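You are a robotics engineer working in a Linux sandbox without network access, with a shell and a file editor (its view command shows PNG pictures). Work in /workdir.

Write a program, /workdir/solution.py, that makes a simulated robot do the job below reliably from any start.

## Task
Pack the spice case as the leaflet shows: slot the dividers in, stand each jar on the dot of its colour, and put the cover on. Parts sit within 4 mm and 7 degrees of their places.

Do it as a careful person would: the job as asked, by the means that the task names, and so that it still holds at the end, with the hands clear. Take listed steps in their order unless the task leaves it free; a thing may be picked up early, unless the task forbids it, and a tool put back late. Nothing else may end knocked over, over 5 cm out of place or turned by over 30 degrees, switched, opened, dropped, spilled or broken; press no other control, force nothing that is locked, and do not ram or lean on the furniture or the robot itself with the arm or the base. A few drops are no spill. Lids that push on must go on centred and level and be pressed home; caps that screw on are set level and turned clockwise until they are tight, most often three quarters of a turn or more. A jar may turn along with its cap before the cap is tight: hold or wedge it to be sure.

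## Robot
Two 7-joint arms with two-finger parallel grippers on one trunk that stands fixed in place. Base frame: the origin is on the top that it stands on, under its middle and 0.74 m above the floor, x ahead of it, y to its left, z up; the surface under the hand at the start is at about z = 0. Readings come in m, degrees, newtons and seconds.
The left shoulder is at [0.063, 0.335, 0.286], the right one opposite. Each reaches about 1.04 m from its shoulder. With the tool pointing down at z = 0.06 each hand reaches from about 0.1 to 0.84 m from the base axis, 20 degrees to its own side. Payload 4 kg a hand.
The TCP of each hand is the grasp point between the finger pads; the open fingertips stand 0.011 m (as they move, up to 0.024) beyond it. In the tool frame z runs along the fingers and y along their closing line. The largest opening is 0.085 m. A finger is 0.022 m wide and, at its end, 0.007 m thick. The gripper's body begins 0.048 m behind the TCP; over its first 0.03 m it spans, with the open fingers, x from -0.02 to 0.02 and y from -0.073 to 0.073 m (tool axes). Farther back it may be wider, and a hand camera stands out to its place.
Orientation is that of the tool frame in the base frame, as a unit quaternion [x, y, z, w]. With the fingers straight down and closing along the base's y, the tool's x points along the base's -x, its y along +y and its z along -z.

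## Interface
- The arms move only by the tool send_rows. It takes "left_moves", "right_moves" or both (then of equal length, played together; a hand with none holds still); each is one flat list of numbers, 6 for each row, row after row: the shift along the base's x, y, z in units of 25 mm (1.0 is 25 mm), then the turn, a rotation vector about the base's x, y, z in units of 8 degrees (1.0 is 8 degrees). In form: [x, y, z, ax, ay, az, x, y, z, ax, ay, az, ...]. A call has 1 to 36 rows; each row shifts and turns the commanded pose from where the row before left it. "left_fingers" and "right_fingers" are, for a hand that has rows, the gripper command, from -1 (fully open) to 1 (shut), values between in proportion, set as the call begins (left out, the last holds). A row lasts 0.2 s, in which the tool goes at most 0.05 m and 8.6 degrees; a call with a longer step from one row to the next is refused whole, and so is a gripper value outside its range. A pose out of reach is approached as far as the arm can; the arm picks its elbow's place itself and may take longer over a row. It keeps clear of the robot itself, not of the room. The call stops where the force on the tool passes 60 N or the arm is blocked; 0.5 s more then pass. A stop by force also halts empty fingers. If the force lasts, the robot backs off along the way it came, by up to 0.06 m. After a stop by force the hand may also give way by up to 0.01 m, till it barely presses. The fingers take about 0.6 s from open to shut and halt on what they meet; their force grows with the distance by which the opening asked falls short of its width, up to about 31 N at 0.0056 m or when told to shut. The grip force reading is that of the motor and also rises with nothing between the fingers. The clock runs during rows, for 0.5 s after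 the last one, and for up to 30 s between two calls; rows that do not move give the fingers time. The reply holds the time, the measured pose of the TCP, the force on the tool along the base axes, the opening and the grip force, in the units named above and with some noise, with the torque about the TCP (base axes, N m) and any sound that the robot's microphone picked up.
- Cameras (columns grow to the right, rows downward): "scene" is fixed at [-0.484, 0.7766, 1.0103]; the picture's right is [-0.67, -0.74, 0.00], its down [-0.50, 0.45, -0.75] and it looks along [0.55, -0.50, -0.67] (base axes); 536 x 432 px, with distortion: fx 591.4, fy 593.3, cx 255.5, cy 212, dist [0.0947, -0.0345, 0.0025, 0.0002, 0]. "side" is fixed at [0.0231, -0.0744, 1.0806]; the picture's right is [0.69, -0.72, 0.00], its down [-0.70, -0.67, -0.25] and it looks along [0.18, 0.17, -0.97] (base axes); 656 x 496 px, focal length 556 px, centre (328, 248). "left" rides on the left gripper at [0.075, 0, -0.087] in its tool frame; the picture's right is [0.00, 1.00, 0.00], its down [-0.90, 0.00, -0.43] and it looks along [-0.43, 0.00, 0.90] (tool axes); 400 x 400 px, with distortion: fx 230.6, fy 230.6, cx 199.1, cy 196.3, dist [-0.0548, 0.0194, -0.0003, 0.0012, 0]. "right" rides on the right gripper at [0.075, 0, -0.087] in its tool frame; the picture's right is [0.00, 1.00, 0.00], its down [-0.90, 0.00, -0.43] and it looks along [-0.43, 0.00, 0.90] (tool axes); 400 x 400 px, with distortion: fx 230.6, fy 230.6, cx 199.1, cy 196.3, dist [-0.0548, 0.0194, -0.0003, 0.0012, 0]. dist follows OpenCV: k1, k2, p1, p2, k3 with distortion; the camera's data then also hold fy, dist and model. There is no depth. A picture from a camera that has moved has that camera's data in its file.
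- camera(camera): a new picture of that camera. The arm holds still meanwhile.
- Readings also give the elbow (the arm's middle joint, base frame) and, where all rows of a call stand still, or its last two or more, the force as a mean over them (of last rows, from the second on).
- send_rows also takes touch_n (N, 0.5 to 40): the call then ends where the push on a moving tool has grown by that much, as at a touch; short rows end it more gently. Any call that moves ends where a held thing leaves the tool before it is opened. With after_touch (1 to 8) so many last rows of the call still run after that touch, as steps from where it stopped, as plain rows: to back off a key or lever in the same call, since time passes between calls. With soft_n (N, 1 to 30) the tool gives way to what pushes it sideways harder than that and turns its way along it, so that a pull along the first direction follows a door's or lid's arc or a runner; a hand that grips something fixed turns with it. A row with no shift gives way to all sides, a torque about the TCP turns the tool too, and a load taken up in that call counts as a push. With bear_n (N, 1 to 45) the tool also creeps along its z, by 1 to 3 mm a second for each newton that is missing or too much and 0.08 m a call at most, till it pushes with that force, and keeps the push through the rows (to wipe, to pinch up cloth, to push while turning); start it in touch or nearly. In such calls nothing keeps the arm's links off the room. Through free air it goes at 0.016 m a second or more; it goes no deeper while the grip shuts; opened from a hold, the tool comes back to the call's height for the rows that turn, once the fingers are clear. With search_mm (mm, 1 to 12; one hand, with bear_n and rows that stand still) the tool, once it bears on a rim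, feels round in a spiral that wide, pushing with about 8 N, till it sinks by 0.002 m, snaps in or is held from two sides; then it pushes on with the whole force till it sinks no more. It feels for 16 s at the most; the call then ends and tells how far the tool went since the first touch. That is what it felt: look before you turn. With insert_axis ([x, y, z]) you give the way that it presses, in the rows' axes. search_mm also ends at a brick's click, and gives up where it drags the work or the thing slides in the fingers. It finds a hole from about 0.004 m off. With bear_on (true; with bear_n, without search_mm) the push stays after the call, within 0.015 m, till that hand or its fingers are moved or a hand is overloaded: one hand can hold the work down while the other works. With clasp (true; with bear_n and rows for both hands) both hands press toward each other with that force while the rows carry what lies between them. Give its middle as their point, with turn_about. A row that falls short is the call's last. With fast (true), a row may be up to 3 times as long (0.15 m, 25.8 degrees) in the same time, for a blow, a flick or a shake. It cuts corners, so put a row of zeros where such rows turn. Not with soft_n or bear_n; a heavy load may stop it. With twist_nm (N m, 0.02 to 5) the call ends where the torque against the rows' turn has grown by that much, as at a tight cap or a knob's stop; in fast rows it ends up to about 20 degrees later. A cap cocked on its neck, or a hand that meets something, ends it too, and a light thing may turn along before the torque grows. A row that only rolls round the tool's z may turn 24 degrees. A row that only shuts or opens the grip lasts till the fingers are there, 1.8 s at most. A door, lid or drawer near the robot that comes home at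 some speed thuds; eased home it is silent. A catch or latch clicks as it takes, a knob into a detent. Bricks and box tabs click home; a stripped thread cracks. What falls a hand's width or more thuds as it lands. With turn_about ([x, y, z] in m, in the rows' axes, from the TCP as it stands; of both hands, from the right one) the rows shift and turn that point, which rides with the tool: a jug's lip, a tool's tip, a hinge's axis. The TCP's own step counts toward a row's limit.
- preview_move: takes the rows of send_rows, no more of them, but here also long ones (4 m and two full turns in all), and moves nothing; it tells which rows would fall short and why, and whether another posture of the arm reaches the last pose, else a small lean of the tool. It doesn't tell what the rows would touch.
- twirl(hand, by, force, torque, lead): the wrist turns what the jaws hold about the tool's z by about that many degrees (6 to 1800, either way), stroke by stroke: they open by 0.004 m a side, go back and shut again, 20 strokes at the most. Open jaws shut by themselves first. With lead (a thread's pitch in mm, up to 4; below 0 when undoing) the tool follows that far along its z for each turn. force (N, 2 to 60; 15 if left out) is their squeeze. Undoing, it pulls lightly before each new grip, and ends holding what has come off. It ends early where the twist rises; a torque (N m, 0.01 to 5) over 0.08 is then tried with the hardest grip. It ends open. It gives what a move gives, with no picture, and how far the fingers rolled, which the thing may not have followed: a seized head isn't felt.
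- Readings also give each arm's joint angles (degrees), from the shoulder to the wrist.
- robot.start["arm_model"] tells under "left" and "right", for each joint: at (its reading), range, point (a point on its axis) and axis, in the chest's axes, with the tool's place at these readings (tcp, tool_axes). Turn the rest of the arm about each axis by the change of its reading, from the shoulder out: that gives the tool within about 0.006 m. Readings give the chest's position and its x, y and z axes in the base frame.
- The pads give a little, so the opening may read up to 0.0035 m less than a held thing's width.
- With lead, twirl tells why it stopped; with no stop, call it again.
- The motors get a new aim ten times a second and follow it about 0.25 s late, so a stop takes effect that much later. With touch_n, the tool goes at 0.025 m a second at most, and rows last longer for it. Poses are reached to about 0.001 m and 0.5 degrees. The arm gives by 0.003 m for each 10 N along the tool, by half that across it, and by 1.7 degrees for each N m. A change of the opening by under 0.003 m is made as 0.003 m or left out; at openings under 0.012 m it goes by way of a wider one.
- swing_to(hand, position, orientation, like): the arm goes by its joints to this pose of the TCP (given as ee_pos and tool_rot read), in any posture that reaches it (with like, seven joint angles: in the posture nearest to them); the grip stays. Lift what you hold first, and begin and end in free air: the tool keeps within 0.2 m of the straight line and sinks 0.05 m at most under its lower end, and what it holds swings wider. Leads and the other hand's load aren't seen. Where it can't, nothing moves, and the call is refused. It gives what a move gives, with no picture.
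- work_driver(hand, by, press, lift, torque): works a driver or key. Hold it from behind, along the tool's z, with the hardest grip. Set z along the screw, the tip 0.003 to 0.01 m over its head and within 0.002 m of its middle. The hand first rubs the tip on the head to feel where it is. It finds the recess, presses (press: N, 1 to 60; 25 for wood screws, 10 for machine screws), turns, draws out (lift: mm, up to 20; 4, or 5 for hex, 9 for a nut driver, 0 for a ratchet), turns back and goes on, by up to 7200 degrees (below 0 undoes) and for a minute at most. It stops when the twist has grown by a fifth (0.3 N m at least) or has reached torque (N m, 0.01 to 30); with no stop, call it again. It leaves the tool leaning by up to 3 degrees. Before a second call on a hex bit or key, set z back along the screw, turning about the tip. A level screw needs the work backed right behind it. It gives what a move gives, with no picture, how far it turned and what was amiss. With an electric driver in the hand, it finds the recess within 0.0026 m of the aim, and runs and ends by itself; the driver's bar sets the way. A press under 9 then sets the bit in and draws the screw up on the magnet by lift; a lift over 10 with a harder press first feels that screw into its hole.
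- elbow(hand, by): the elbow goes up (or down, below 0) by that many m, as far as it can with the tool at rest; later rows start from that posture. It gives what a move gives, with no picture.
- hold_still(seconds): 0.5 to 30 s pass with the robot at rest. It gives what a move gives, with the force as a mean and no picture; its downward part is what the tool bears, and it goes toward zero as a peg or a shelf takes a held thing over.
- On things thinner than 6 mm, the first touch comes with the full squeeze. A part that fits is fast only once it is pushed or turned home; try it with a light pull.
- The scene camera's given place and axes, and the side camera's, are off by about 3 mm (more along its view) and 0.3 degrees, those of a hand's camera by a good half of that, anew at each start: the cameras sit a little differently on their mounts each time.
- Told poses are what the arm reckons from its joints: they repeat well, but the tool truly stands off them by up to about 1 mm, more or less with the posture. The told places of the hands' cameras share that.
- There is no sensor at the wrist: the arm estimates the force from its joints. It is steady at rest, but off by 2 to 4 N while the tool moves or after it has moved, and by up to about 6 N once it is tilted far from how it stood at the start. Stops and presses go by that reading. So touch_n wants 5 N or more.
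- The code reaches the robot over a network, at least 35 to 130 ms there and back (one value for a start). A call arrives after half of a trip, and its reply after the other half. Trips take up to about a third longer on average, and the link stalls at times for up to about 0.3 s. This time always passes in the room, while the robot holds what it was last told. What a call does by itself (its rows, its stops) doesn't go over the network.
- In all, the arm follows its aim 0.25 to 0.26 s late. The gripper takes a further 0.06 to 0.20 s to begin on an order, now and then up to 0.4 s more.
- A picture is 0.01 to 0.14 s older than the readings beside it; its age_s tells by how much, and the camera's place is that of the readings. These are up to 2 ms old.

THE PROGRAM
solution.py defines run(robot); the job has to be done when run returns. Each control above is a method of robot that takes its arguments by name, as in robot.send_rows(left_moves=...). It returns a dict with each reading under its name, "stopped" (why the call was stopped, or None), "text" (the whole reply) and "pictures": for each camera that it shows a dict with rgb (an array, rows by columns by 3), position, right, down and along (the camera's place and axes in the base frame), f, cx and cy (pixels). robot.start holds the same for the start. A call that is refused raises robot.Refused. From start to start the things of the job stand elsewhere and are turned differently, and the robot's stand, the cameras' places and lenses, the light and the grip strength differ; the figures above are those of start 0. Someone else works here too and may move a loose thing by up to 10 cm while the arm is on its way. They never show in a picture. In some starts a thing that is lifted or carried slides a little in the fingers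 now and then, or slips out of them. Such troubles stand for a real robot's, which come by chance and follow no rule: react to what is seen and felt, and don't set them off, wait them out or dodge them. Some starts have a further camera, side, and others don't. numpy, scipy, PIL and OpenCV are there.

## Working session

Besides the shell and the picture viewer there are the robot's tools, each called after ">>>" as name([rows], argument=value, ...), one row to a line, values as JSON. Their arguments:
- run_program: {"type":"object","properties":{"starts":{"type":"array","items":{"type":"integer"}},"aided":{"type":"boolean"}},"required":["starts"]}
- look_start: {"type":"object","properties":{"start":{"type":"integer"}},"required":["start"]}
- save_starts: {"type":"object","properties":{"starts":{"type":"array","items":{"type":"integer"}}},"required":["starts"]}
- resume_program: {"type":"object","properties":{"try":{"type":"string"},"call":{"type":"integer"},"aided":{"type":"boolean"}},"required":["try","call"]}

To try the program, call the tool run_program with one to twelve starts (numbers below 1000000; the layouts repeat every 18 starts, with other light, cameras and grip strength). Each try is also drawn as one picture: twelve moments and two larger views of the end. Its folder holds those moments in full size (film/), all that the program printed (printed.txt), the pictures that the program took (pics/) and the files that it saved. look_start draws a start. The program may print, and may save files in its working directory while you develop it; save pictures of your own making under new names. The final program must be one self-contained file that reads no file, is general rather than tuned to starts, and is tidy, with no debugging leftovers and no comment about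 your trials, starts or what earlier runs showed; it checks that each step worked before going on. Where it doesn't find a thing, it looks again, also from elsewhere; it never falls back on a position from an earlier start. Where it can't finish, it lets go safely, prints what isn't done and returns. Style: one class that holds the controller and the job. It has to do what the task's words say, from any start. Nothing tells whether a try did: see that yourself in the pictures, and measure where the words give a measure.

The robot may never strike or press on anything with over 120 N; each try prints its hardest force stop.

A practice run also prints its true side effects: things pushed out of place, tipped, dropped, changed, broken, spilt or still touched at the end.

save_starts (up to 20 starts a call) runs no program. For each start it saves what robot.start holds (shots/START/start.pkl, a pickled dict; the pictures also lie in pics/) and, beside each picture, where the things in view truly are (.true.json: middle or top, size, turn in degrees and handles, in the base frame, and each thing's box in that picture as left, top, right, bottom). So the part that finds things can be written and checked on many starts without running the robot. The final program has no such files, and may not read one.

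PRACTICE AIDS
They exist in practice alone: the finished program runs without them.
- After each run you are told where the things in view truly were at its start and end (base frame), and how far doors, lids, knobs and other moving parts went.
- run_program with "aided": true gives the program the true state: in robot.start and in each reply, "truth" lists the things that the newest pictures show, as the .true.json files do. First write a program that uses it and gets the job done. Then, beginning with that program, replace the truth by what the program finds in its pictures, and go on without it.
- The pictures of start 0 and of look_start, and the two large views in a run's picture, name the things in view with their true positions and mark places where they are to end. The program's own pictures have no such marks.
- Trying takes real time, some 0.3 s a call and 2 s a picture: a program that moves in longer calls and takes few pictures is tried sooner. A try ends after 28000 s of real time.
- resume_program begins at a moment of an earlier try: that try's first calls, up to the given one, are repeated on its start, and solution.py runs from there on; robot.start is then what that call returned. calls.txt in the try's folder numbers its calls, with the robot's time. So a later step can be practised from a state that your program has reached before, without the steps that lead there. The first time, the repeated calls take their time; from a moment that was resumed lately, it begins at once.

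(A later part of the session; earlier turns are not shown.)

```bash
cd /workdir; ls; wc -l src/*.py; cat dev/build.sh; cat dev/tail.py; cat dev/sum.sh
```

```text
dev
pics
runs
shots
solution.py
src
src_v0
src_v1
start0
truth.txt
view
  179 src/a_head.py
  328 src/b_see.py
  126 src/c_find.py
  287 src/d_move.py
  486 src/e_job.py
 1406 total
#!/bin/bash
cd /workdir; cat src/*.py > solution.py
if [ "$1" != final ]; then cat dev/tail.py >> solution.py; fi
python -m py_compile solution.py && wc -l solution.py; rm -rf __pycache__


# ============================== development logging (not part of the final program)
import pickle, time, traceback
np.set_printoptions(precision=2, suppress=True, linewidth=200)


class Spy:
    def __init__(self, robot):
        self._r = robot; self.start = robot.start; self.Refused = robot.Refused; self.n = 0
        self.truth = robot.start.get("truth"); self.clock = 0; self.last = robot.start; self.log = None
    def __getattr__(self, name):
        f = getattr(self._r, name)
        def call(**k):
            self.n += 1
            try:
                r = f(**k)
            except self.Refused as e:
                self.log("  REFUSED", name, str(e)[:200]); raise
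            if r.get("truth") is not None: self.truth = r["truth"]
            if "clock" in r: self.clock = r["clock"]
            if "left_ee_pos" in r: self.last = r
            if r.get("stopped"): self.log("  stop:", str(r["stopped"])[:110], "touch", k.get("touch_n"))
            if name == "preview_move" and "fall short" in r["text"]: self.log("  preview:", r["text"][:160])
            for line in r.get("text", "").split("\n"):
                if "sound" in line.lower() or "heard" in line.lower(): self.log("  SOUND", line[:150])
            return r
        return call


class Debug(Packer):
    def __init__(self, robot):
        self.file = open("log.txt", "w"); self.shots = []; self.t0 = time.time()
        robot = Spy(robot); robot.log = self.log
        super().__init__(robot)
    def log(self, *a):
        print("%3d %4.0f" % (self.robot.n, self.robot.clock), *a, file=self.file, flush=True)
    def true(self, name, pose):
        key = {"case": "spice case", "cover": "spice case cover", "rack": "divider board"}.get(name, "cross divider" if name in CROSS else name + " jar" if name in JARS else name)
        h = {"case": .025, "cover": .0375, "rack": .0125}.get(name, .035 if name in JARS else .022)
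        c = apply(pose, [(0, 0, h)])[0]
        ts = [t for t in self.robot.truth or [] if t["name"] == key]
        s = "(%.3f %.3f %.3f t%.0f y%.0f)" % (*c, angle(pose[:3, 2], UP), heading(pose[:3, 2 if name in JARS else 0]))
        if not ts: return s
        t = min(ts, key=lambda t: norm(c - t["centre"]))
        return s + " err %s tilt %s yaw %+.1f" % (((c - t["centre"]) * 1000).round(1), t["tilt"], 0 if name in JARS else (heading(pose[:3, 0]) - t["yaw"] + 90) % 180 - 90)
    def develop(self, hand, shot):
        p = super().develop(hand, shot)
        st = {k: v for k, v in self.robot.last.items() if k not in ("pictures", "truth", "arm_model")}
        tag = "/".join(dict.fromkeys(f.name for f in traceback.extract_stack()[:-1] if f.name in ("survey", "search", "review", "take", "aim", "lower", "insert", "inspect", "set_down", "look_round", "hand_over")))
        self.shots.append(dict(shot, hand=hand, name=tag, state=st, truth=self.robot.truth, call=self.robot.n, things=dict(self.things), packed=dict(self.packed), cells=dict(self.cells),
                               load=self.load and dict(vars(self.load))))
        p.index = len(self.shots) - 1
        return p
    def calibrate(self, hand, pictures):
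        super().calibrate(hand, pictures)
        self.log("mount", hand, (self.mount[hand] - CAMERA_MOUNT)[:3, 3] * 1000, self.table[hand], len(pictures))
    def refine(self, name, pose, pictures):
        g = super().refine(name, pose, pictures)
        self.log("    refine", name, [p.index for p in pictures][:3], "q %.2f c %.2f n %d" % (g.quality, g.colour, g.seen), self.true(name, g.pose))
        return g
    def find(self, name, *a):
        r = super().find(name, *a); self.log("  find", name, r and self.true(name, self.things[name])); return r
    def search(self, name):
        if name not in self.things: self.log("SEARCH", name)
        return super().search(name)
    def review(self, place, lost=None):
        self.log("REVIEW", lost, place.round(3)); super().review(place, lost)
        for t in self.robot.truth or []:
            if lost and lost.split()[-2:][0] in t["name"] or lost == "cover" and "cover" in t["name"]: self.log("  truth", t["name"], t["centre"], t["tilt"], t["yaw"])
    def hand_over(self):
        self.log("HANDOVER", self.load.name); r = super().hand_over(); self.log("  handover", r); return r
    def set_down(self, goal):
        self.log("SETDOWN", self.load.name); super().set_down(goal)
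    def gripping(self):
        if self.load and self.width[self.load.hand] < 0.5 * self.load.width: self.log("SLIPPED", self.load.name, self.tool[self.load.hand][:3, 3].round(3))
        return super().gripping()
    def read_dots(self, p):
        r = super().read_dots(p); self.log("dots", r, {k: tuple(np.round(np.array(v) / CELL, 1)) for k, v in self.cells.items()}); return r
    def plan(self, name, goals=None):
        t = time.time(); p = super().plan(name, goals)
        if p:
            a = self.split(p.hand, self.things[name] @ p.grasp); b = self.split(p.hand, p.goal @ p.grasp) if goals is not None else a
            self.log("PLAN", name, p.hand, "cost %.2f lean %.0f/%.0f roll %.0f/%.0f w %.3f" % (p.cost, norm(a[0]), norm(b[0]), a[2], b[2], p.width), "goal", goals is not None and p.goal[:3, 3].round(3), "%.1fs" % (time.time() - t))
        else: self.log("NO PLAN", name, goals is not None and len(goals))
        return p
    def take(self, plan):
        r = super().take(plan); self.log("  take", r, "width", self.width[plan.hand], self.joints[plan.hand]); return r
    def travel(self, hand, goal):
        r = super().travel(hand, goal)
        if not r: self.log("  TRAVEL FAILED", hand, goal[:3, 3].round(3), self.tool[hand][:3, 3].round(3), self.joints[hand])
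        return r
    def fit(self, guesses, pictures, others):
        r = super().fit(guesses, pictures, others)
        if len(guesses) > 1 or self.load and guesses[0].name == self.load.name:
            for g in guesses: self.log("    fit", g.name, [p.index for p in pictures], "q %.2f n %d" % (g.quality, g.seen), "d", (g.change * g.spread * [1e3, 1e3, 1e3, 1, 1, 1]).round(1), self.true(g.name, g.pose))
        return r
    def watch(self, goal):
        w = self.watched; super().watch(goal)
        if w is None:
            o = OTHER[self.load.hand]; e = (self.tool[o] @ CAMERA_MOUNT)
            self.log("  watch", self.watched is not None, "slope %.0f off %.0f" % (angle(e[:3, 2], -UP) - 13.5, (heading(e[:3, 2]) - heading(self.tool[self.load.hand][:3, 1]) + 90) % 180 - 90), self.joints[o])
    def misfit(self, name, pose):
        r = super().misfit(name, pose)
        if r[0] < 0.03: self.log("  misfit", name, "side %.1f high %.1f turn %.1f" % (r[0] * 1000, r[1] * 1000, r[2]))
        return r
    def lower(self, goal, offset, touch):
        r = super().lower(goal, offset, touch); self.log("  lower", offset, touch, "OK" if r else "FAILED"); return r
    def swing_to(self, hand, pose):
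        j = self.joints[hand]; super().swing_to(hand, pose); self.log("  swing", hand, j, self.joints[hand])
    def run(self):
        try:
            super().run()
        except Exception:
            self.log(traceback.format_exc()); print(traceback.format_exc()[-600:])
        finally:
            self.log("END", list(self.packed), "real %.0f" % (time.time() - self.t0), "pics", len(self.shots))
            pickle.dump(self.shots, open("shots.pkl", "wb"))


def run(robot):
    Debug(robot).run()
#!/bin/bash
# summary of noteworthy log lines
cd /workdir
for d in "$@"; do echo "=== $d: $(tail -1 runs/$d/printed.txt | cut -c1-150)"; grep -E "NO PLAN|REVIEW|SEARCH|FAILED|REFUSED|SOUND|END|take False|HANDOVER|handover|SETDOWN|SLIPPED|Error|  truth|stop:" runs/$d/log.txt | grep -v "touch 7$" | sed -e "s/\['long divider.*'cover'\]/ALL/" -e 's/the force on the tool changed by as much as was asked.*touch/touch/' | cut -c1-130 | head -${N:-14}; done
```

```bash
cd /workdir; cat src/a_head.py src/b_see.py
```

```text
"""Packs the spice case: dividers in, each jar on the dot of its colour, cover on.

Poses are 4 x 4 matrices in the base frame; lengths are in metres, angles in degrees.
A thing's own frame has its origin in the middle of its bottom, x along its length and z up.
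"""
import itertools
from types import SimpleNamespace

import cv2
import numpy as np
from numpy.linalg import inv, norm
from scipy.optimize import linear_sum_assignment
from scipy.spatial.transform import Rotation

HANDS = ("left", "right")
OTHER = {"left": "right", "right": "left"}
SIDE = {"left": 1, "right": -1}
UP = np.array([0.0, 0.0, 1.0])

# The robot: largest opening, TCP to wrist, the arm's two links, and a posture with the elbow up.
OPEN = 0.085
WRIST = 0.309
UPPER_ARM = 0.4208
FOREARM = 0.3143
POSTURE = [-15, 5, 0, 100, 0, 75, -45]
# Hands and loads cross the table above this height.
CRUISE = 0.105

# The case: pitch of its cells, and heights of its floor, its rim, the packed jars and the cover's lower edge.
CELL = 0.057
FLOOR = 0.004
RIM = 0.05
CAPS = 0.074
COVER_SEAT = 0.0275
CELLS = [(i * CELL, j * CELL) for j in (0.5, -0.5) for i in (1, 0, -1)]

LONG = "long divider"
CROSS = ("first cross divider", "second cross divider")
DIVIDERS = (*CROSS, LONG)
HALF_LENGTH = {LONG: 0.083, **dict.fromkeys(CROSS, 0.0545)}
JARS = ("mint", "paprika", "turmeric", "sumac", "pepper", "salt")
# The leaflet's steps; within a step the order is free.
STEPS = ((LONG,), CROSS, JARS[:3], JARS[3:], ("cover",))
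THINGS = ("leaflet", "case", "cover", "rack", LONG, *CROSS, *JARS)
# The slots of the board in which the dividers come.
SLOTS = {LONG: [(0, -0.035, 0.009)], **dict.fromkeys(CROSS, [(-0.068, -0.105, 0.009), (0.068, -0.105, 0.009)])}

# Where the hands look from to see the whole table: target, distance, heading and slope of the view.
SURVEY = {"left": [((0.27, 0.4, 0), 0.42, 200, 30), ((0.27, 0.2, 0), 0.4, 195, 32),
                   ((0.42, 0.3, 0), 0.45, -90, 12), ((0.35, 0.03, 0), 0.42, -90, 18)],
          "right": [((0.42, -0.42, 0), 0.48, 90, 12), ((0.2, -0.42, 0), 0.45, 150, 25),
                    ((0.2, -0.1, 0), 0.45, 150, 22), ((0.42, -0.1, 0), 0.45, 90, 15)]}
TABLE = (-0.05, 0.75, -0.75, 0.75)

# Middle and tolerance of log(red / green) and log(blue / green) against the table top,
# and of the log brightness against the bright parts of the picture.
COLOURS = {"mint": ((-0.82, -0.3, -0.6), (0.36, 0.36, 1.6)),
           "paprika": ((1.08, 0.1, -0.4), (0.52, 0.36, 1.6)),
           "turmeric": ((0.15, -1.5, -0.2), (0.28, 0.85, 1.5)),
           "sumac": ((0.5, 1.02, -0.8), (0.36, 0.45, 1.5)),
           "pepper": ((-0.1, 0.32, -2.0), (0.25, 0.3, 1.0)),
           "salt": ((-0.72, 0.9, -0.6), (0.34, 0.3, 1.5)),
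           "teal": ((-0.7, 0.4, -0.8), (0.25, 0.17, 1.2)),
           "walnut": ((0.2, -0.14, -0.7), (0.12, 0.2, 0.9)),
           "birch": ((0.08, -0.09, -0.68), (0.13, 0.19, 0.8)),
           "white": ((-0.13, 0.28, 0.15), (0.1, 0.12, 0.45)),
           "grey": ((-0.22, 0.34, -0.5), (0.12, 0.15, 0.7)),
           "table": ((0, 0, -0.2), (0.13, 0.22, 0.8)),
           "ground": ((-0.07, 0.12, -0.2), (0.3, 0.45, 1.0))}


def shift(x=0.0, y=0.0, z=0.0):
    pose = np.eye(4)
    pose[:3, 3] = x, y, z
    return pose


def turn(x=0.0, y=0.0, z=0.0):
    pose = np.eye(4)
    pose[:3, :3] = cv2.Rodrigues(np.radians([x, y, z]))[0]
    return pose


def apply(pose, points):
    return np.asarray(points) @ np.swapaxes(pose[..., :3, :3], -1, -2) + pose[..., None, :3, 3]


def rotvec(pose):
    return Rotation.from_matrix(pose[..., :3, :3]).as_rotvec(degrees=True)


def unit(vectors):
    return vectors / np.maximum(norm(vectors, axis=-1, keepdims=True), 1e-9)


def angle(a, b):
    return np.degrees(np.arccos(np.clip((a * b).sum(-1), -1, 1)))


def swing(a, b):
    """The shortest rotation vector that turns direction a into direction b."""
    return unit(np.cross(a, b)) * angle(a, b)[..., None]


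def heading(vectors):
    return np.degrees(np.arctan2(vectors[..., 1], vectors[..., 0]))


def wrap(degrees):
    return (degrees + 180) % 360 - 180


def near(a, b, distance, degrees):
    return norm(a[:3, 3] - b[:3, 3]) < distance and norm(rotvec(a @ inv(b))) < degrees


def middle(pose):
    """A point inside a thing."""
    return apply(pose, [(0, 0, 0.03)])[0]


def excess(value, scale):
    """A cost that begins where a value passes zero."""
    return (np.maximum(value, 0) / scale) ** 2


def loop(corners):
    return list(zip(corners, corners[1:] + corners[:1]))


def rectangle(x, y, z):
    return [(x, y, z), (-x, y, z), (-x, -y, z), (x, -y, z)]


def box_edges(x, y, low, high):
    bottom, top = rectangle(x, y, low), rectangle(x, y, high)
    return loop(bottom) + loop(top) + list(zip(bottom, top))


def circle(radius, z, x=0.0, y=0.0, count=28):
    return [(x + radius * np.cos(a), y + radius * np.sin(a), z) for a in np.arange(count) * 2 * np.pi / count]


def fingertip(opening):
    """How far the fingertips stand beyond the TCP."""
    return 0.024 - 0.013 * (opening / OPEN) ** 2.4


DOWN = turn(y=180)
UPSIDE_DOWN = shift(z=0.044) @ turn(x=180)
CAMERA_MOUNT = shift(0.075, 0, -0.0872) @ turn(y=-25.5) @ turn(z=90)
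HOME = {hand: shift(0.36, SIDE[hand] * 0.45, 0.3) @ turn(z=180 + SIDE[hand] * 60) @ DOWN for hand in HANDS}


class Packer:
    """Sees with the hand cameras, plans for both arms and packs the case."""

    def __init__(self, robot):
        self.robot = robot
        self.random = np.random.default_rng(0)
        self.things = {}  # poses of the loose things that have been found
        self.sources = {}  # the pictures in which each was found
        self.packed = {}  # poses of the packed things in the case's frame
        self.cells = {}  # each jar's place in the case's frame
        self.load = None  # what a hand holds, and how
        self.watched = None  # the pose of the holding hand that the free hand is watching
        self.overview = []  # the latest pictures of the whole table
        self.first_overview = []
        self.missed = []  # tool poses at which a grasp has failed
        self.shapes = {name: self.shape(name) for name in (*THINGS, "pads") if name != "case"}
        self.shapes["case"] = self.case_shape()
        self.mount = {hand: CAMERA_MOUNT for hand in HANDS}
        self.table = {hand: np.array([0.19, -0.4, 0]) for hand in HANDS}
        self.tool, self.width, self.elbow, self.joints = {}, {}, {}, {}
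        self.note(robot.start)
        model = robot.start["arm_model"]
        self.shoulder = {hand: np.add(robot.start["chest position"], model[hand]["point"][1]) for hand in HANDS}
        self.roll_sense = {hand: -np.sign(np.dot(model[hand]["axis"][6], model[hand]["tool_axes"][2])) for hand in HANDS}

    # ------------------------------------------------------------------ shapes

    @staticmethod
    def shape(name):
        """A thing in its own frame: solids (boxes and cylinders), edges, round sides and groups of colour marks."""
        def marked(look, points):
            return [(look, point) for point in points]

        solids, edges, sides, marks = [], [], [], []
        if name == "cover":
            solids = [(shift(z=0.0238), (0.092, 0.0635, 0.0238)), (shift(z=0.06), (0.03, 0.003, 0.014))]
            edges = box_edges(0.0918, 0.0633, 0, 0.0476) + loop(rectangle(0.028, 0.003, 0.074))[::2]
            edges += loop(rectangle(0.035, 0.003, 0.0476))
            marks = [marked("teal", rectangle(0.085, 0.056, 0.047) + rectangle(0.085, 0.02, 0.047)
                            + rectangle(0.03, 0.056, 0.047) + rectangle(0.085, 0.056, 0.008)),
                     marked("no teal", rectangle(0.11, 0.03, 0.025) + rectangle(0.05, 0.082, 0.025)
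                            + [(x, 0, 0.064) for x in (-0.02, -0.01, 0, 0.01, 0.02)])]
        elif name == "leaflet":
            slope = turn(y=28.4)
            solids = [(slope @ shift(0.003, 0, 0.15), (0.003, 0.21, 0.151)), (shift(0.13, 0, 0.06), (0.06, 0.21, 0.06))]
            edges = loop(list(apply(slope @ shift(z=0.15) @ turn(y=90), rectangle(0.15, 0.21, 0))))
            heights = (0.008, 0.1, 0.2)
            marks = [marked("white", apply(slope, [(0, y, z) for y in (-0.2, -0.1, 0, 0.1, 0.2) for z in heights])),
                     marked("no white", [(-0.02, y, 0) for y in (-0.15, -0.05, 0.05, 0.15)]
                            + list(apply(slope, [(0, y, z) for y in (-0.23, 0.23) for z in heights])))]
        elif name == "rack":
            edges, wood = loop(rectangle(0.135, 0.14, 0.009)), []
            for slot, half in zip(SLOTS[LONG] + SLOTS[CROSS[0]], (0.05, 0.033, 0.033)):
                solids.append((shift(*slot) @ shift(z=0.008), (half, 0.008, 0.008)))
                edges += list(apply(shift(*slot), box_edges(half, 0.008, 0, 0.016)[4:]))
                wood += [np.add(slot, (x * half, 0, 0.034)) for x in (-1.3, -0.5, 0.5, 1.3)]
            marks = [marked("birch", wood),
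                     marked("grey", [(x, y, 0.009) for x in (-0.12, -0.06, 0, 0.06, 0.12) for y in (-0.06, -0.01, 0.125)]),
                     marked("no grey", [(x, y, 0) for x in (-0.15, 0.15) for y in (-0.1, 0, 0.1)] + rectangle(0.07, 0.155, 0))]
        elif name == "pads":
            for s in (-1, 1):
                edges += [((0.0102, s * 0.0432, 0.0085), (0.0102, s * 0.049, 0.0085)),
                          ((0.0072, s * 0.04235, 0.0105), (-0.005, s * 0.04235, 0.0105)),
                          ((-0.0108, s * 0.0425, 0.0035), (-0.0108, s * 0.0425, -0.0225)),
                          ((0.0112, s * 0.0489, 0.0045), (0.0112, s * 0.0489, -0.0235)),
                          ((0.0112, s * 0.04375, 0.0045), (0.0112, s * 0.04375, -0.0235)),
                          ((0.0112, s * 0.044, -0.0266), (0.0112, s * 0.0485, -0.0266))]
        elif name in DIVIDERS:
            half = HALF_LENGTH[name]
            solids = [(shift(z=0.022), (half, 0.0015, 0.022))]
            notches = [(x, 0.024, 0.04) for x in (-CELL / 2, CELL / 2)] if name == LONG else [(0, 0.004, 0.02)]
            edges = box_edges(half, 0.0015, 0, 0.044) + [((x + dx, y, low), (x + dx, y, high)) for x, low, high in notches
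                                                         for dx in (-0.002, 0.002) for y in (-0.0015, 0.0015)]
            along = np.linspace(0.004 - half, half - 0.004, 6)
            marks = [marked("birch", [(x, 0, z) for x in along for z in (0.022, 0.037)]),
                     marked("no birch", [(s * (half + 0.009), 0, z) for s in (-1, 1) for z in (0.005, 0.02, 0.035)]),
                     marked("edge", [(x, 0, 0.044) for x in along] + [(s * half, 0, z) for s in (-1, 1) for z in (0.01, 0.03)]),
                     marked("ground", rectangle(half + 0.016, 0.016, 0))]
        else:
            solids = [(shift(z=0.0235), (0.025, 0.021)), (shift(z=0.046), (0.021, 0.0025)), (shift(z=0.06), (0.018, 0.01))]
            rings = [(0.01645, 0.07), (0.018, 0.0687), (0.018, 0.0528)] + [(0.025, z) for z in (0.0444, 0.041, 0.0075, 0.003)]
            for radius, z in rings:
                edges += loop(circle(radius, z))
            sides = [(0.025, 0.004, 0.044), (0.018, 0.054, 0.068)]
            marks = [marked(name, circle(0.011, 0.063, count=7) + circle(0.017, 0.036, count=3) + circle(0.017, 0.01, count=3)),
                     marked("no " + name, circle(0.045, 0.035, count=8) + circle(0.034, 0.07, count=4))]
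            if name == "pepper":
                marks.append(marked("ground", circle(0.05, 0.01, count=8)))
        return SimpleNamespace(solids=solids, edges=np.array(edges), sides=sides, marks=marks)

    def case_shape(self):
        """The case together with its dots and what is packed in it."""
        solids = [(shift(s * 0.0858, 0, RIM / 2), (0.00175, 0.059, RIM / 2)) for s in (-1, 1)]
        solids += [(shift(0, s * 0.0573, RIM / 2), (0.0875, 0.00175, RIM / 2)) for s in (-1, 1)]
        solids += [(shift(z=FLOOR / 2), (0.0875, 0.059, FLOOR / 2))] + self.solids(self.packed)
        outer = box_edges(0.0875, 0.059, 0, RIM)
        edges = outer[:4] + outer[8:] + loop(rectangle(0.0862, 0.0577, RIM)) + box_edges(0.084, 0.0555, FLOOR, RIM)
        for name in set(DIVIDERS) & set(self.packed):
            edges += list(apply(self.packed[name], self.shapes[name].edges))
        walls = rectangle(0.085, 0.03, 0.03) + rectangle(0.06, 0.056, 0.03) + rectangle(0.02, 0.056, 0.03)
        dots = []
        for look, cell in self.cells.items() or [("dot", cell) for cell in CELLS]:
            edges += loop(circle(0.0165, FLOOR, *cell, 20))
            dots += [(look, point) for point in circle(0.009, CAPS - 0.005 if look in self.packed else FLOOR, *cell, 3)]
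        return SimpleNamespace(solids=solids, edges=np.array(edges), sides=[],
                               marks=[[("walnut", point) for point in walls], dots])

    @staticmethod
    def hand_balls(opening):
        """Balls (x, y, z, radius) in the tool frame that cover the wrist, the camera and the fingers."""
        end, half = fingertip(opening), opening / 2
        balls = [(0, 0, -z, 0.042) for z in (0.125, 0.16, 0.2, 0.24, 0.28, 0.32)]
        balls += [(0.083, 0, -0.1, 0.022), (0.055, 0, -0.115, 0.014), (-0.04, 0, -0.097, 0.025), (0, 0, -0.07, 0.024)]
        for s in (-1, 1):
            balls += [(x, s * (half + 0.0035), end - z, 0.004) for x in (-0.007, 0.007) for z in (0.004, 0.012)]
            balls += [(x, s * (half + 0.007), end - 0.024, 0.007) for x in (-0.004, 0.004)]
            balls += [(x, s * (half + 0.016), end - 0.047, 0.013) for x in (-0.006, 0.006)]
            balls += [(0, s * (0.036 + 0.22 * opening), end - 0.07, 0.02), (0, s * 0.05, -0.075, 0.02),
                      (0.06, s * 0.025, -0.157, 0.025)]
        return np.array(balls)

    @staticmethod
    def hand_solids(tool, opening):
        """Solids that cover the wrist, the camera and the fingers."""
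        end, half = fingertip(opening), opening / 2
        solids = [(shift(z=-0.078), (0.022, 0.062, 0.032)), (shift(z=-0.24), (0.045, 0.14)),
                  (shift(0.0675, 0, -0.1315), (0.0375, 0.05, 0.0535)), (shift(-0.035, 0, -0.097), (0.03, 0.025, 0.025))]
        for s in (-1, 1):
            solids += [(shift(0, s * (half + 0.0045), end - 0.019), (0.0115, 0.005, 0.0195)),
                       (shift(0, s * (half + 0.012), end - 0.03), (0.009, 0.007, 0.018)),
                       (shift(0, s * (half * 0.8 + 0.03), end - 0.062), (0.02, 0.026, 0.024))]
        return [(tool @ place, size) for place, size in solids]

    def solids(self, poses):
        return [(pose @ place, size) for name, pose in poses.items() for place, size in self.shapes[name].solids]

    @staticmethod
    def gap(points, solids):
        """How far each point lies outside the nearest solid."""
        gap = np.full(points.shape[:-1], np.inf)
        for pose, size in solids:
            local = np.abs((points - pose[:3, 3]) @ pose[:3, :3])
            if len(size) == 2:
                local = np.stack([norm(local[..., :2], axis=-1), local[..., 2]], -1)
            over = local - size
            gap = np.minimum(gap, norm(np.maximum(over, 0), axis=-1) + np.minimum(over.max(-1), 0))
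        return gap

    # ------------------------------------------------------------------ pictures

    def develop(self, hand, shot):
        """An undistorted picture in log colours, with the tool's pose and both grippers' solids."""
        lens = np.array([[shot["f"], 0, shot["cx"] - 0.5], [0, shot["f"], shot["cy"] - 0.5], [0, 0, 1]])
        taken = lens.copy()
        taken[1, 1] = shot.get("fy", shot["f"])
        maps = cv2.initUndistortRectifyMap(taken, np.array(shot.get("dist", np.zeros(5))), None, lens,
                                           shot["rgb"].shape[1::-1], cv2.CV_32FC1)
        rgb = cv2.remap(shot["rgb"].astype(np.float32), *maps, cv2.INTER_CUBIC, borderMode=cv2.BORDER_REPLICATE).clip(0)
        axes = Rotation.from_matrix(np.array([shot["right"], shot["down"], shot["along"]]).T).as_matrix()
        self.tool[hand][:3, :3] = axes @ CAMERA_MOUNT[:3, :3].T
        level = np.log(cv2.GaussianBlur(rgb, (0, 0), 1.0) + 4)
        bright = level.max(-1) - np.percentile(level[:len(level) // 2].max(-1), 80)
        tone = cv2.GaussianBlur(rgb, (0, 0), 0.6)
        picture = SimpleNamespace(
            hand=hand, tool=self.tool[hand].copy(), focal=shot["f"], centre=lens[:2, 2], size=np.array(rgb.shape[1::-1]),
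            tone=2.5 * tone - 1.5 * tone.mean(-1, keepdims=True), matches={},
            colour=np.dstack([level[..., 0] - level[..., 1], level[..., 2] - level[..., 1], bright]),
            grippers=sum((self.hand_solids(self.tool[h], self.width[h]) for h in HANDS), []))
        pixels = np.dstack(np.meshgrid(*(np.arange(1.5, n, 4) for n in picture.size)))
        rays = np.dstack([(pixels - picture.centre) / picture.focal, np.ones(pixels.shape[:2])])
        eye = self.eye(picture)
        clear = ~self.hidden(eye[:3, 3], apply(eye, rays.reshape(-1, 3)), picture.grippers, 0.002)
        picture.clear = cv2.resize(clear.reshape(rays.shape[:2]).astype(np.float32), rgb.shape[1::-1])
        return picture

    def eye(self, picture):
        return picture.tool @ self.mount[picture.hand]

    def project(self, picture, points):
        """Pixels of points, their depths, and which of them fall inside the picture."""
        local = apply(inv(self.eye(picture)), points)
        depth = np.maximum(local[..., 2], 1e-3)
        pixels = local[..., :2] / depth[..., None] * picture.focal + picture.centre
        return pixels, depth, (depth > 0.04) & ((pixels > 3) & (pixels < picture.size - 4)).all(-1)

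    def match(self, picture, look):
        """How well each pixel fits a look, from 0 to 1: a colour, its absence, or being near a sharp edge."""
        if look not in picture.matches:
            if look == "edge":
                slope = sum((cv2.Sobel(picture.tone, -1, *order, scale=1 / 8) ** 2).sum(-1) for order in ((1, 0), (0, 1)))
                match = cv2.dilate(slope / (slope + (0.1 * (picture.tone.mean(-1) + 25)) ** 2), np.ones((3, 3)))
            elif look == "dot":
                match = np.max([self.match(picture, jar) for jar in JARS], 0)
            elif look.startswith("no "):
                match = 1 - self.match(picture, look[3:])
            else:
                colour, tolerance = COLOURS[look]
                match = 1 / (1 + (((picture.colour - self.table[picture.hand] - colour) / tolerance) ** 2).sum(-1) ** 3)
            picture.matches[look] = match.astype(np.float32)
        return picture.matches[look]

    @staticmethod
    def hidden(eye, points, solids, margin):
        """Which points lie behind solids that are grown by a margin."""
        blocked = np.zeros(len(points), bool)
        for pose, size in solids:
            start, ray = (eye - pose[:3, 3]) @ pose[:3, :3], (points - eye) @ pose[:3, :3] + 1e-9
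            half = np.array((size[0],) * (3 - len(size)) + tuple(size)) + margin
            a, b = (-half - start) / ray, (half - start) / ray
            enter, leave = np.minimum(a, b).max(1), np.maximum(a, b).min(1)
            if len(size) == 2:
                square = (ray[:, :2] ** 2).sum(1)
                nearest = -(ray[:, :2] @ start[:2]) / square
                root = np.sqrt(np.maximum(nearest ** 2 - (start[:2] @ start[:2] - half[0] ** 2) / square, 0))
                enter, leave = np.maximum(enter, nearest - root), np.minimum(leave, nearest + root)
            blocked |= (enter < leave) & (enter < 1) & (enter > 0)
        return blocked

    # ------------------------------------------------------------------ fitting shapes to edges

    def outline(self, name, pose, picture, others):
        """Points on the edges of a thing that the picture can show, and their directions."""
        shape, eye = self.shapes[name], self.eye(picture)[:3, 3]
        edges = list(shape.edges)
        local = apply(inv(pose), [eye])[0]
        for (radius, low, high), s in itertools.product(shape.sides, (-1, 1)):
            if norm(local[:2]) > radius:
                a = np.radians(heading(local)) + s * np.arccos(radius / norm(local[:2]))
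                edges.append([(radius * np.cos(a), radius * np.sin(a), z) for z in (low, high)])
        edges = apply(pose, np.array(edges))
        spans = edges[:, 1] - edges[:, 0]
        spacing = 4 * norm(pose[:3, 3] - eye) / picture.focal
        counts = np.ceil(norm(spans, axis=1) / spacing).astype(int)
        which = np.repeat(np.arange(len(edges)), counts)
        points = edges[which, 0] + spans[which] * np.concatenate([(np.arange(n) + 0.5) / n for n in counts])[:, None]
        steps = spans[which] / counts[which, None]
        keep = self.project(picture, points)[2] & ~self.hidden(eye, points, self.solids({name: pose}), -0.0004)
        if name != "pads":
            keep[keep] = ~self.hidden(eye, points[keep], picture.grippers + self.solids(others), 0.001)
        return points[keep], steps[keep]

    def edge_data(self, name, pose, picture, others, reach):
        """Per outline point: the offsets and strengths of the picture's edges across it, and
        how many pixels the point moves across its edge for each metre that it moves in space."""
        points, steps = self.outline(name, pose, picture, others)
        if len(points) < 3:
            return None
        pixels, depth, _ = self.project(picture, points)
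        along = self.project(picture, points + steps)[0] - pixels
        weight = np.minimum(norm(along, axis=1) / 4, 1)
        along = unit(along)
        across = along[:, ::-1] * (-1, 1)
        offsets = np.arange(-reach - 1.5, reach + 1.6, 0.5)
        lines = [(pixels + k * along)[:, None] + offsets[:, None] * across[:, None] for k in (-1.5, 0, 1.5)]
        profile = sum(cv2.remap(picture.tone, line.astype(np.float32), None, cv2.INTER_LINEAR,
                                borderMode=cv2.BORDER_REPLICATE) for line in lines) / 3
        slope = norm(profile[:, 3:] - profile[:, :-3], axis=-1) / 1.5
        before, here, after = slope[:, :-2], slope[:, 1:-1], slope[:, 2:]
        faint = 0.06 * (profile[:, 2:-3].mean(-1) + 25)
        peaks = np.where((here > before) & (here >= after), here ** 2 / (here ** 2 + faint ** 2), 0)
        places = offsets[2:-3] + 0.25 + 0.25 * (after - before) / np.maximum(2 * here - before - after, 1e-6)
        best = np.argsort(-peaks, axis=1)[:, :2 + int(reach / 2.5)]
        tilt = -(across * (pixels - picture.centre)).sum(1) / picture.focal
        gain = np.column_stack([across, tilt]) @ self.eye(picture)[:3, :3].T * (picture.focal / depth)[:, None]
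        return SimpleNamespace(points=points, gain=gain, weight=weight, strength=np.take_along_axis(peaks, best, 1),
                               offset=np.take_along_axis(places, best, 1).clip(-reach - 1, reach + 1))

    @staticmethod
    def guess(name, pose, spread, axes):
        """A thing's pose with its uncertainty: three shifts and three turns, along the given axes."""
        return SimpleNamespace(name=name, prior=pose, pose=pose, axes=axes, spread=np.array(spread, float),
                               change=np.zeros(6), quality=0.0, seen=0.0)

    @staticmethod
    def nudge(guess, change):
        guess.change = guess.change + change
        step = guess.change * guess.spread
        guess.pose = guess.axes @ shift(*step[:3]) @ turn(*step[3:]) @ inv(guess.axes) @ guess.prior

    @staticmethod
    def slopes(guess, data):
        """Pixels that each outline point moves for one spread of each of the guess's six freedoms."""
        axes = guess.axes[:3, :3]
        moment = np.cross(data.points - guess.axes[:3, 3], data.gain)
        return np.hstack([data.gain @ axes, np.radians(moment @ axes)]) * guess.spread

    def snap(self, guess, pictures, others):
        """Searches within the guess's uncertainty for the pose whose outline meets the most edges."""
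        nearest = min(norm(self.eye(p)[:3, 3] - guess.pose[:3, 3]) / p.focal for p in pictures)
        reach = float(np.clip(np.ceil((2.5 * guess.spread[:3].max() + 0.0015 * guess.spread[3:].max()) / nearest), 4, 22))
        found = [d for d in (self.edge_data(guess.name, guess.pose, p, others, reach) for p in pictures) if d]
        if not found:
            return
        slopes = np.vstack([self.slopes(guess, d) for d in found])
        offset, strength = np.vstack([d.offset for d in found]), np.vstack([d.strength * d.weight[:, None] for d in found])
        grid = np.arange(-reach - 3, reach + 3, 0.25, dtype=np.float32)
        apart = (grid[:, None] - offset[:, None].astype(np.float32)) ** 2
        pool = np.zeros((1, 6))
        for width in (reach, reach / 2, 3.0, 1.8, 1.1, 0.7):
            scatter = np.linalg.cholesky(inv(slopes.T @ slopes / len(slopes) * 3 / width ** 2 + np.eye(6) * 0.7))
            pool = np.vstack([pool, np.repeat(pool, 1200 // len(pool), 0) + self.random.normal(size=(1200, 6)) @ scatter.T])
            table = (strength[:, None] / (1 + apart / (0.5 + 0.25 * width) ** 2)).max(-1)
            cells = ((pool @ slopes.T - grid[0]) * 4 + 0.5).astype(int).clip(0, len(grid) - 1)
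            score = table[np.arange(len(table)), cells].sum(1) - ((pool + guess.change) ** 2).sum(1)
            pool = pool[np.argsort(-score)[:30]]
        self.nudge(guess, pool[0])

    def polish(self, guesses, pictures, others):
        """Fits all guesses together by least squares; every picture but the first may be a little out of place."""
        size = 6 * len(guesses) + 3 * len(pictures)
        slack = np.zeros((len(pictures), 3))
        for width in (1.5, 1.1, 0.8, 0.8):
            normal = np.eye(size)
            pull = -np.concatenate([g.change for g in guesses] + [slack.ravel()])
            for i, guess in enumerate(guesses):
                scene = {**others, **{g.name: g.pose for g in guesses if g is not guess}}
                met = guess.seen = 0.0
                for j, picture in enumerate(pictures):
                    data = self.edge_data(guess.name, guess.pose, picture, scene, 4)
                    if not data:
                        continue
                    give = -data.gain * (0.0 if j == 0 else 0.0003 if picture.hand == pictures[0].hand else 0.001)
                    rows = np.zeros((len(give), size))
                    rows[:, 6 * i:6 * i + 6] = self.slopes(guess, data)
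                    rows[:, 6 * len(guesses) + 3 * j:][:, :3] = give
                    miss = data.offset - (give @ slack[j])[:, None]
                    fit = data.strength / (1 + (miss / width) ** 2) ** 2
                    miss, fit = np.take_along_axis(miss, fit.argmax(1)[:, None], 1)[:, 0], fit.max(1) * data.weight
                    normal += (rows.T * fit) @ rows
                    pull += (rows.T * fit) @ miss
                    met, guess.seen = met + np.sqrt(fit * data.weight).sum(), guess.seen + data.weight.sum()
                guess.quality = met / (guess.seen + 3)
            step = 1.3 * np.linalg.solve(normal, pull)
            slack += step[6 * len(guesses):].reshape(-1, 3)
            for i, guess in enumerate(guesses):
                self.nudge(guess, step[6 * i:6 * i + 6])

    def fit(self, guesses, pictures, others):
        for guess in guesses:
            self.snap(guess, pictures, {**others, **{g.name: g.pose for g in guesses if g is not guess}})
        self.polish(guesses, pictures, others)
        return guesses

    def calibrate(self, hand, pictures):
        """Takes the table's colour as the camera's reference, and finds its true mount from the open finger pads."""
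        colours = np.vstack([p.colour[:p.size[1] // 2:3, ::3].reshape(-1, 3) for p in pictures])
        wood = (np.abs(colours - (0.22, -0.42, 0)) < (0.2, 0.32, 0.45)).all(1)
        self.table[hand] = np.median(colours[wood], axis=0) * (1, 1, 0)
        steady = [SimpleNamespace(**{**vars(p), "tool": np.eye(4)}) for p in pictures]
        pads = self.guess("pads", np.eye(4), (0.002, 0.002, 0.002, 0.2, 0.2, 0.2), shift(*CAMERA_MOUNT[:3, 3]))
        self.fit([pads], steady, {})
        self.mount[hand] = inv(pads.pose) @ self.mount[hand]
```

```bash
cd /workdir; cat src/c_find.py
```

```text
    # ------------------------------------------------------------------ finding things

    def evidence(self, pictures, look, points):
        """How much the pictures show a look at these points (rows by columns by 3)."""
        total = count = 0.0
        for picture in pictures:
            pixels, _, inside = self.project(picture, points)
            pixels = pixels.astype(np.float32)
            inside = inside * cv2.remap(picture.clear, pixels, None, cv2.INTER_NEAREST)
            total = total + inside * cv2.remap(self.match(picture, look), pixels, None, cv2.INTER_LINEAR)
            count = count + inside
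        return (total / (count + 0.1)).astype(np.float32)

    def colouring(self, name, pose, pictures):
        """How well the pictures' colours fit the thing at a pose, from 0 to 1."""
        groups = [np.mean([self.evidence(pictures, look, apply(pose, [[point]])) for look, point in group])
                  for group in self.shapes[name].marks]
        return np.prod(groups) ** (1 / len(groups))

    def scan(self, name, stances, pictures, area):
        """Poses in an area (x from, x to, y from, y to) at which all groups of the thing's marks fit, best first."""
        step, marks = 0.004, self.shapes[name].marks
        pad = int(max(norm(point) for group in marks for _, point in group) / step) + 12
        xs, ys = (np.arange(low - pad * step, high + pad * step, step) for low, high in (area[:2], area[2:]))
        floor = np.dstack([*np.meshgrid(xs, ys, indexing="ij"), np.zeros((len(xs), len(ys)))])
        layers, peaks = {}, []

        def layer(look, point):
            i, j, k = np.round(point / step).astype(int)
            if (look, k) not in layers:
                layers[look, k] = self.evidence(pictures, look, floor + (0, 0, k * step))
            return layers[look, k][pad + i:len(xs) - pad + i, pad + j:len(ys) - pad + j]

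        for stance in stances:
            score = np.prod([sum(layer(look, apply(stance, [point])[0]) for look, point in group) / len(group) for group in marks], 0)
            tops = np.argwhere((score == cv2.dilate(score, np.ones((9, 9)))) & (score > 0.25 ** len(marks)))
            for i, j in tops[np.argsort(-score[tuple(tops.T)])[:10]]:
                peaks.append((score[i, j], shift(xs[pad + i], ys[pad + j]) @ stance))
        return [pose for _, pose in sorted(peaks, key=lambda peak: -peak[0])]

    @staticmethod
    def alike(name, a, b, distance, degrees):
        """Whether two poses of a thing are nearly the same, its symmetries aside."""
        turned = angle(a[:3, 2], b[:3, 2])
        if name not in JARS:
            twist = angle(a[:3, 0], b[:3, 0])
            turned = max(turned, twist if name in ("case", "rack") else min(twist, 180 - twist))
        return turned < degrees and norm(middle(a) - middle(b)) < distance

    def slots(self, name):
        return [self.things["rack"] @ shift(*slot) for slot in SLOTS.get(name, ())] if "rack" in self.things else []

    def prospects(self, name, pictures, area):
        """Lists of poses at which a thing may be: first where it belongs, then where it may rest, then where it may have fallen."""
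        yield self.slots(name) + ([self.places(name)[0]] if self.cells and name not in THINGS[:2] + ("rack",) else [])
        if name in JARS:
            def stances(heights, tilts):
                return [shift(z=height) @ turn(z=z) @ turn(y=tilt) @ shift(z=-0.035)
                        for height in heights for tilt in tilts for z in range(0, 360 if tilt % 180 else 1, 30)]

            yield self.scan(name, stances([0.04], [0]) + stances([0.029], [90]), pictures, area)
            yield self.scan(name, stances(np.arange(0.036, 0.11, 0.016), range(0, 181, 30)), pictures, area)
        elif name in DIVIDERS:
            yield self.scan(name, [shift(z=0.008) @ turn(z=z) for z in range(0, 180, 4)], pictures, area)
        elif name == "cover":
            yield self.scan(name, [shift(z=0.008) @ turn(z=z) for z in range(0, 180, 4)], pictures, area)
            yield self.scan(name, [shift(z=height) @ turn(z=z) @ turn(*tilt) for z in range(0, 360, 8) for height, tilt in
                                   ((0.04, (0, 0)), (0.07, (0, 0)), (0.028, (25, 0)), (0.028, (0, 18)), (0.04, (40, 0)), (0.045, (0, 30)))],
                            pictures, area)
        else:
            yield self.scan(name, [turn(z=z) for z in (range(-30, 31, 5) if name == "leaflet" else range(0, 360, 6))], pictures, area)

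    def loose_guess(self, name, pose, scale=1.0):
        """A guess for a thing that rests somewhere near a pose."""
        if name in JARS:
            spread, axes = (0.005, 0.005, 0.005, 9, 9, 0), pose @ shift(z=0.035)
        elif any(self.alike(name, pose, slot, 0.015, 10) for slot in self.slots(name)):
            spread, axes = (0.005, 0.004, 0.0005, 1, 0.2, 2), pose @ shift(z=0.022)
        elif name in DIVIDERS:
            spread, axes = (0.004, 0.004, 0.004, 4, 2.5, 2.5), pose @ shift(z=0.022)
        elif name == "cover":
            spread, axes = (0.006, 0.006, 0.004, 3, 3, 3), pose @ shift(z=0.04)
        else:
            pose = axes = shift(z=-pose[2, 3]) @ pose
            spread = (0.005, 0.005, 0.001, 0, 0, 3)
        return self.guess(name, pose, np.multiply(spread, scale), axes)

    def others(self, *names):
        """The poses of all things but the named ones, a held one included."""
        poses = dict(self.things)
        if self.load:
            poses[self.load.name] = self.tool[self.load.hand] @ self.load.grip
        return {name: pose for name, pose in poses.items() if name not in names}

    def refine(self, name, pose, pictures):
        """Fits a thing that rests near a pose, and rates how well edges and colours bear it out."""
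        others = self.others(name)
        guess = self.fit([self.loose_guess(name, pose)], pictures, others)[0]
        if guess.quality > 0.4:
            poses = [guess.pose, guess.pose @ UPSIDE_DOWN] if name in DIVIDERS and guess.pose[2, 2] < 0.95 else [guess.pose]
            guess = max((self.fit([self.loose_guess(name, each, 0.6)], pictures, others)[0] for each in poses), key=lambda g: g.quality)
        guess.colour = self.colouring(name, guess.pose, pictures)
        guess.likely = guess.quality > 0.48 and guess.quality + guess.colour > 1
        return guess

    def find(self, name, pictures, area=TABLE):
        """Notes the pose at which the thing fits the pictures best and no other thing is; tells whether it fits anywhere."""
        body = np.array([point for _, point in self.shapes[name].marks[0]])
        solids = self.solids(self.others(name, "leaflet", "rack", *DIVIDERS * (name == "rack")))
        guesses = []
        for poses in self.prospects(name, pictures, area):
            tried = []
            for pose in poses:
                if len(tried) >= (3 if any(guess.quality > 0.58 and guess.colour > 0.62 for guess in guesses) else 16):
                    break
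                if not any(self.alike(name, pose, other, 0.02, 25) for other in tried) \
                        and np.mean(self.gap(apply(pose, body), solids) < 0.002) < 0.45:
                    tried.append(pose)
                    guesses.append(self.refine(name, pose, pictures))
            best = max((guess for guess in guesses if guess.likely), key=lambda guess: 2 * guess.quality + guess.colour, default=None)
            if best and best.quality > 0.56:
                break
        if best:
            self.things[name], self.sources[name] = best.pose, pictures
        return best is not None
```

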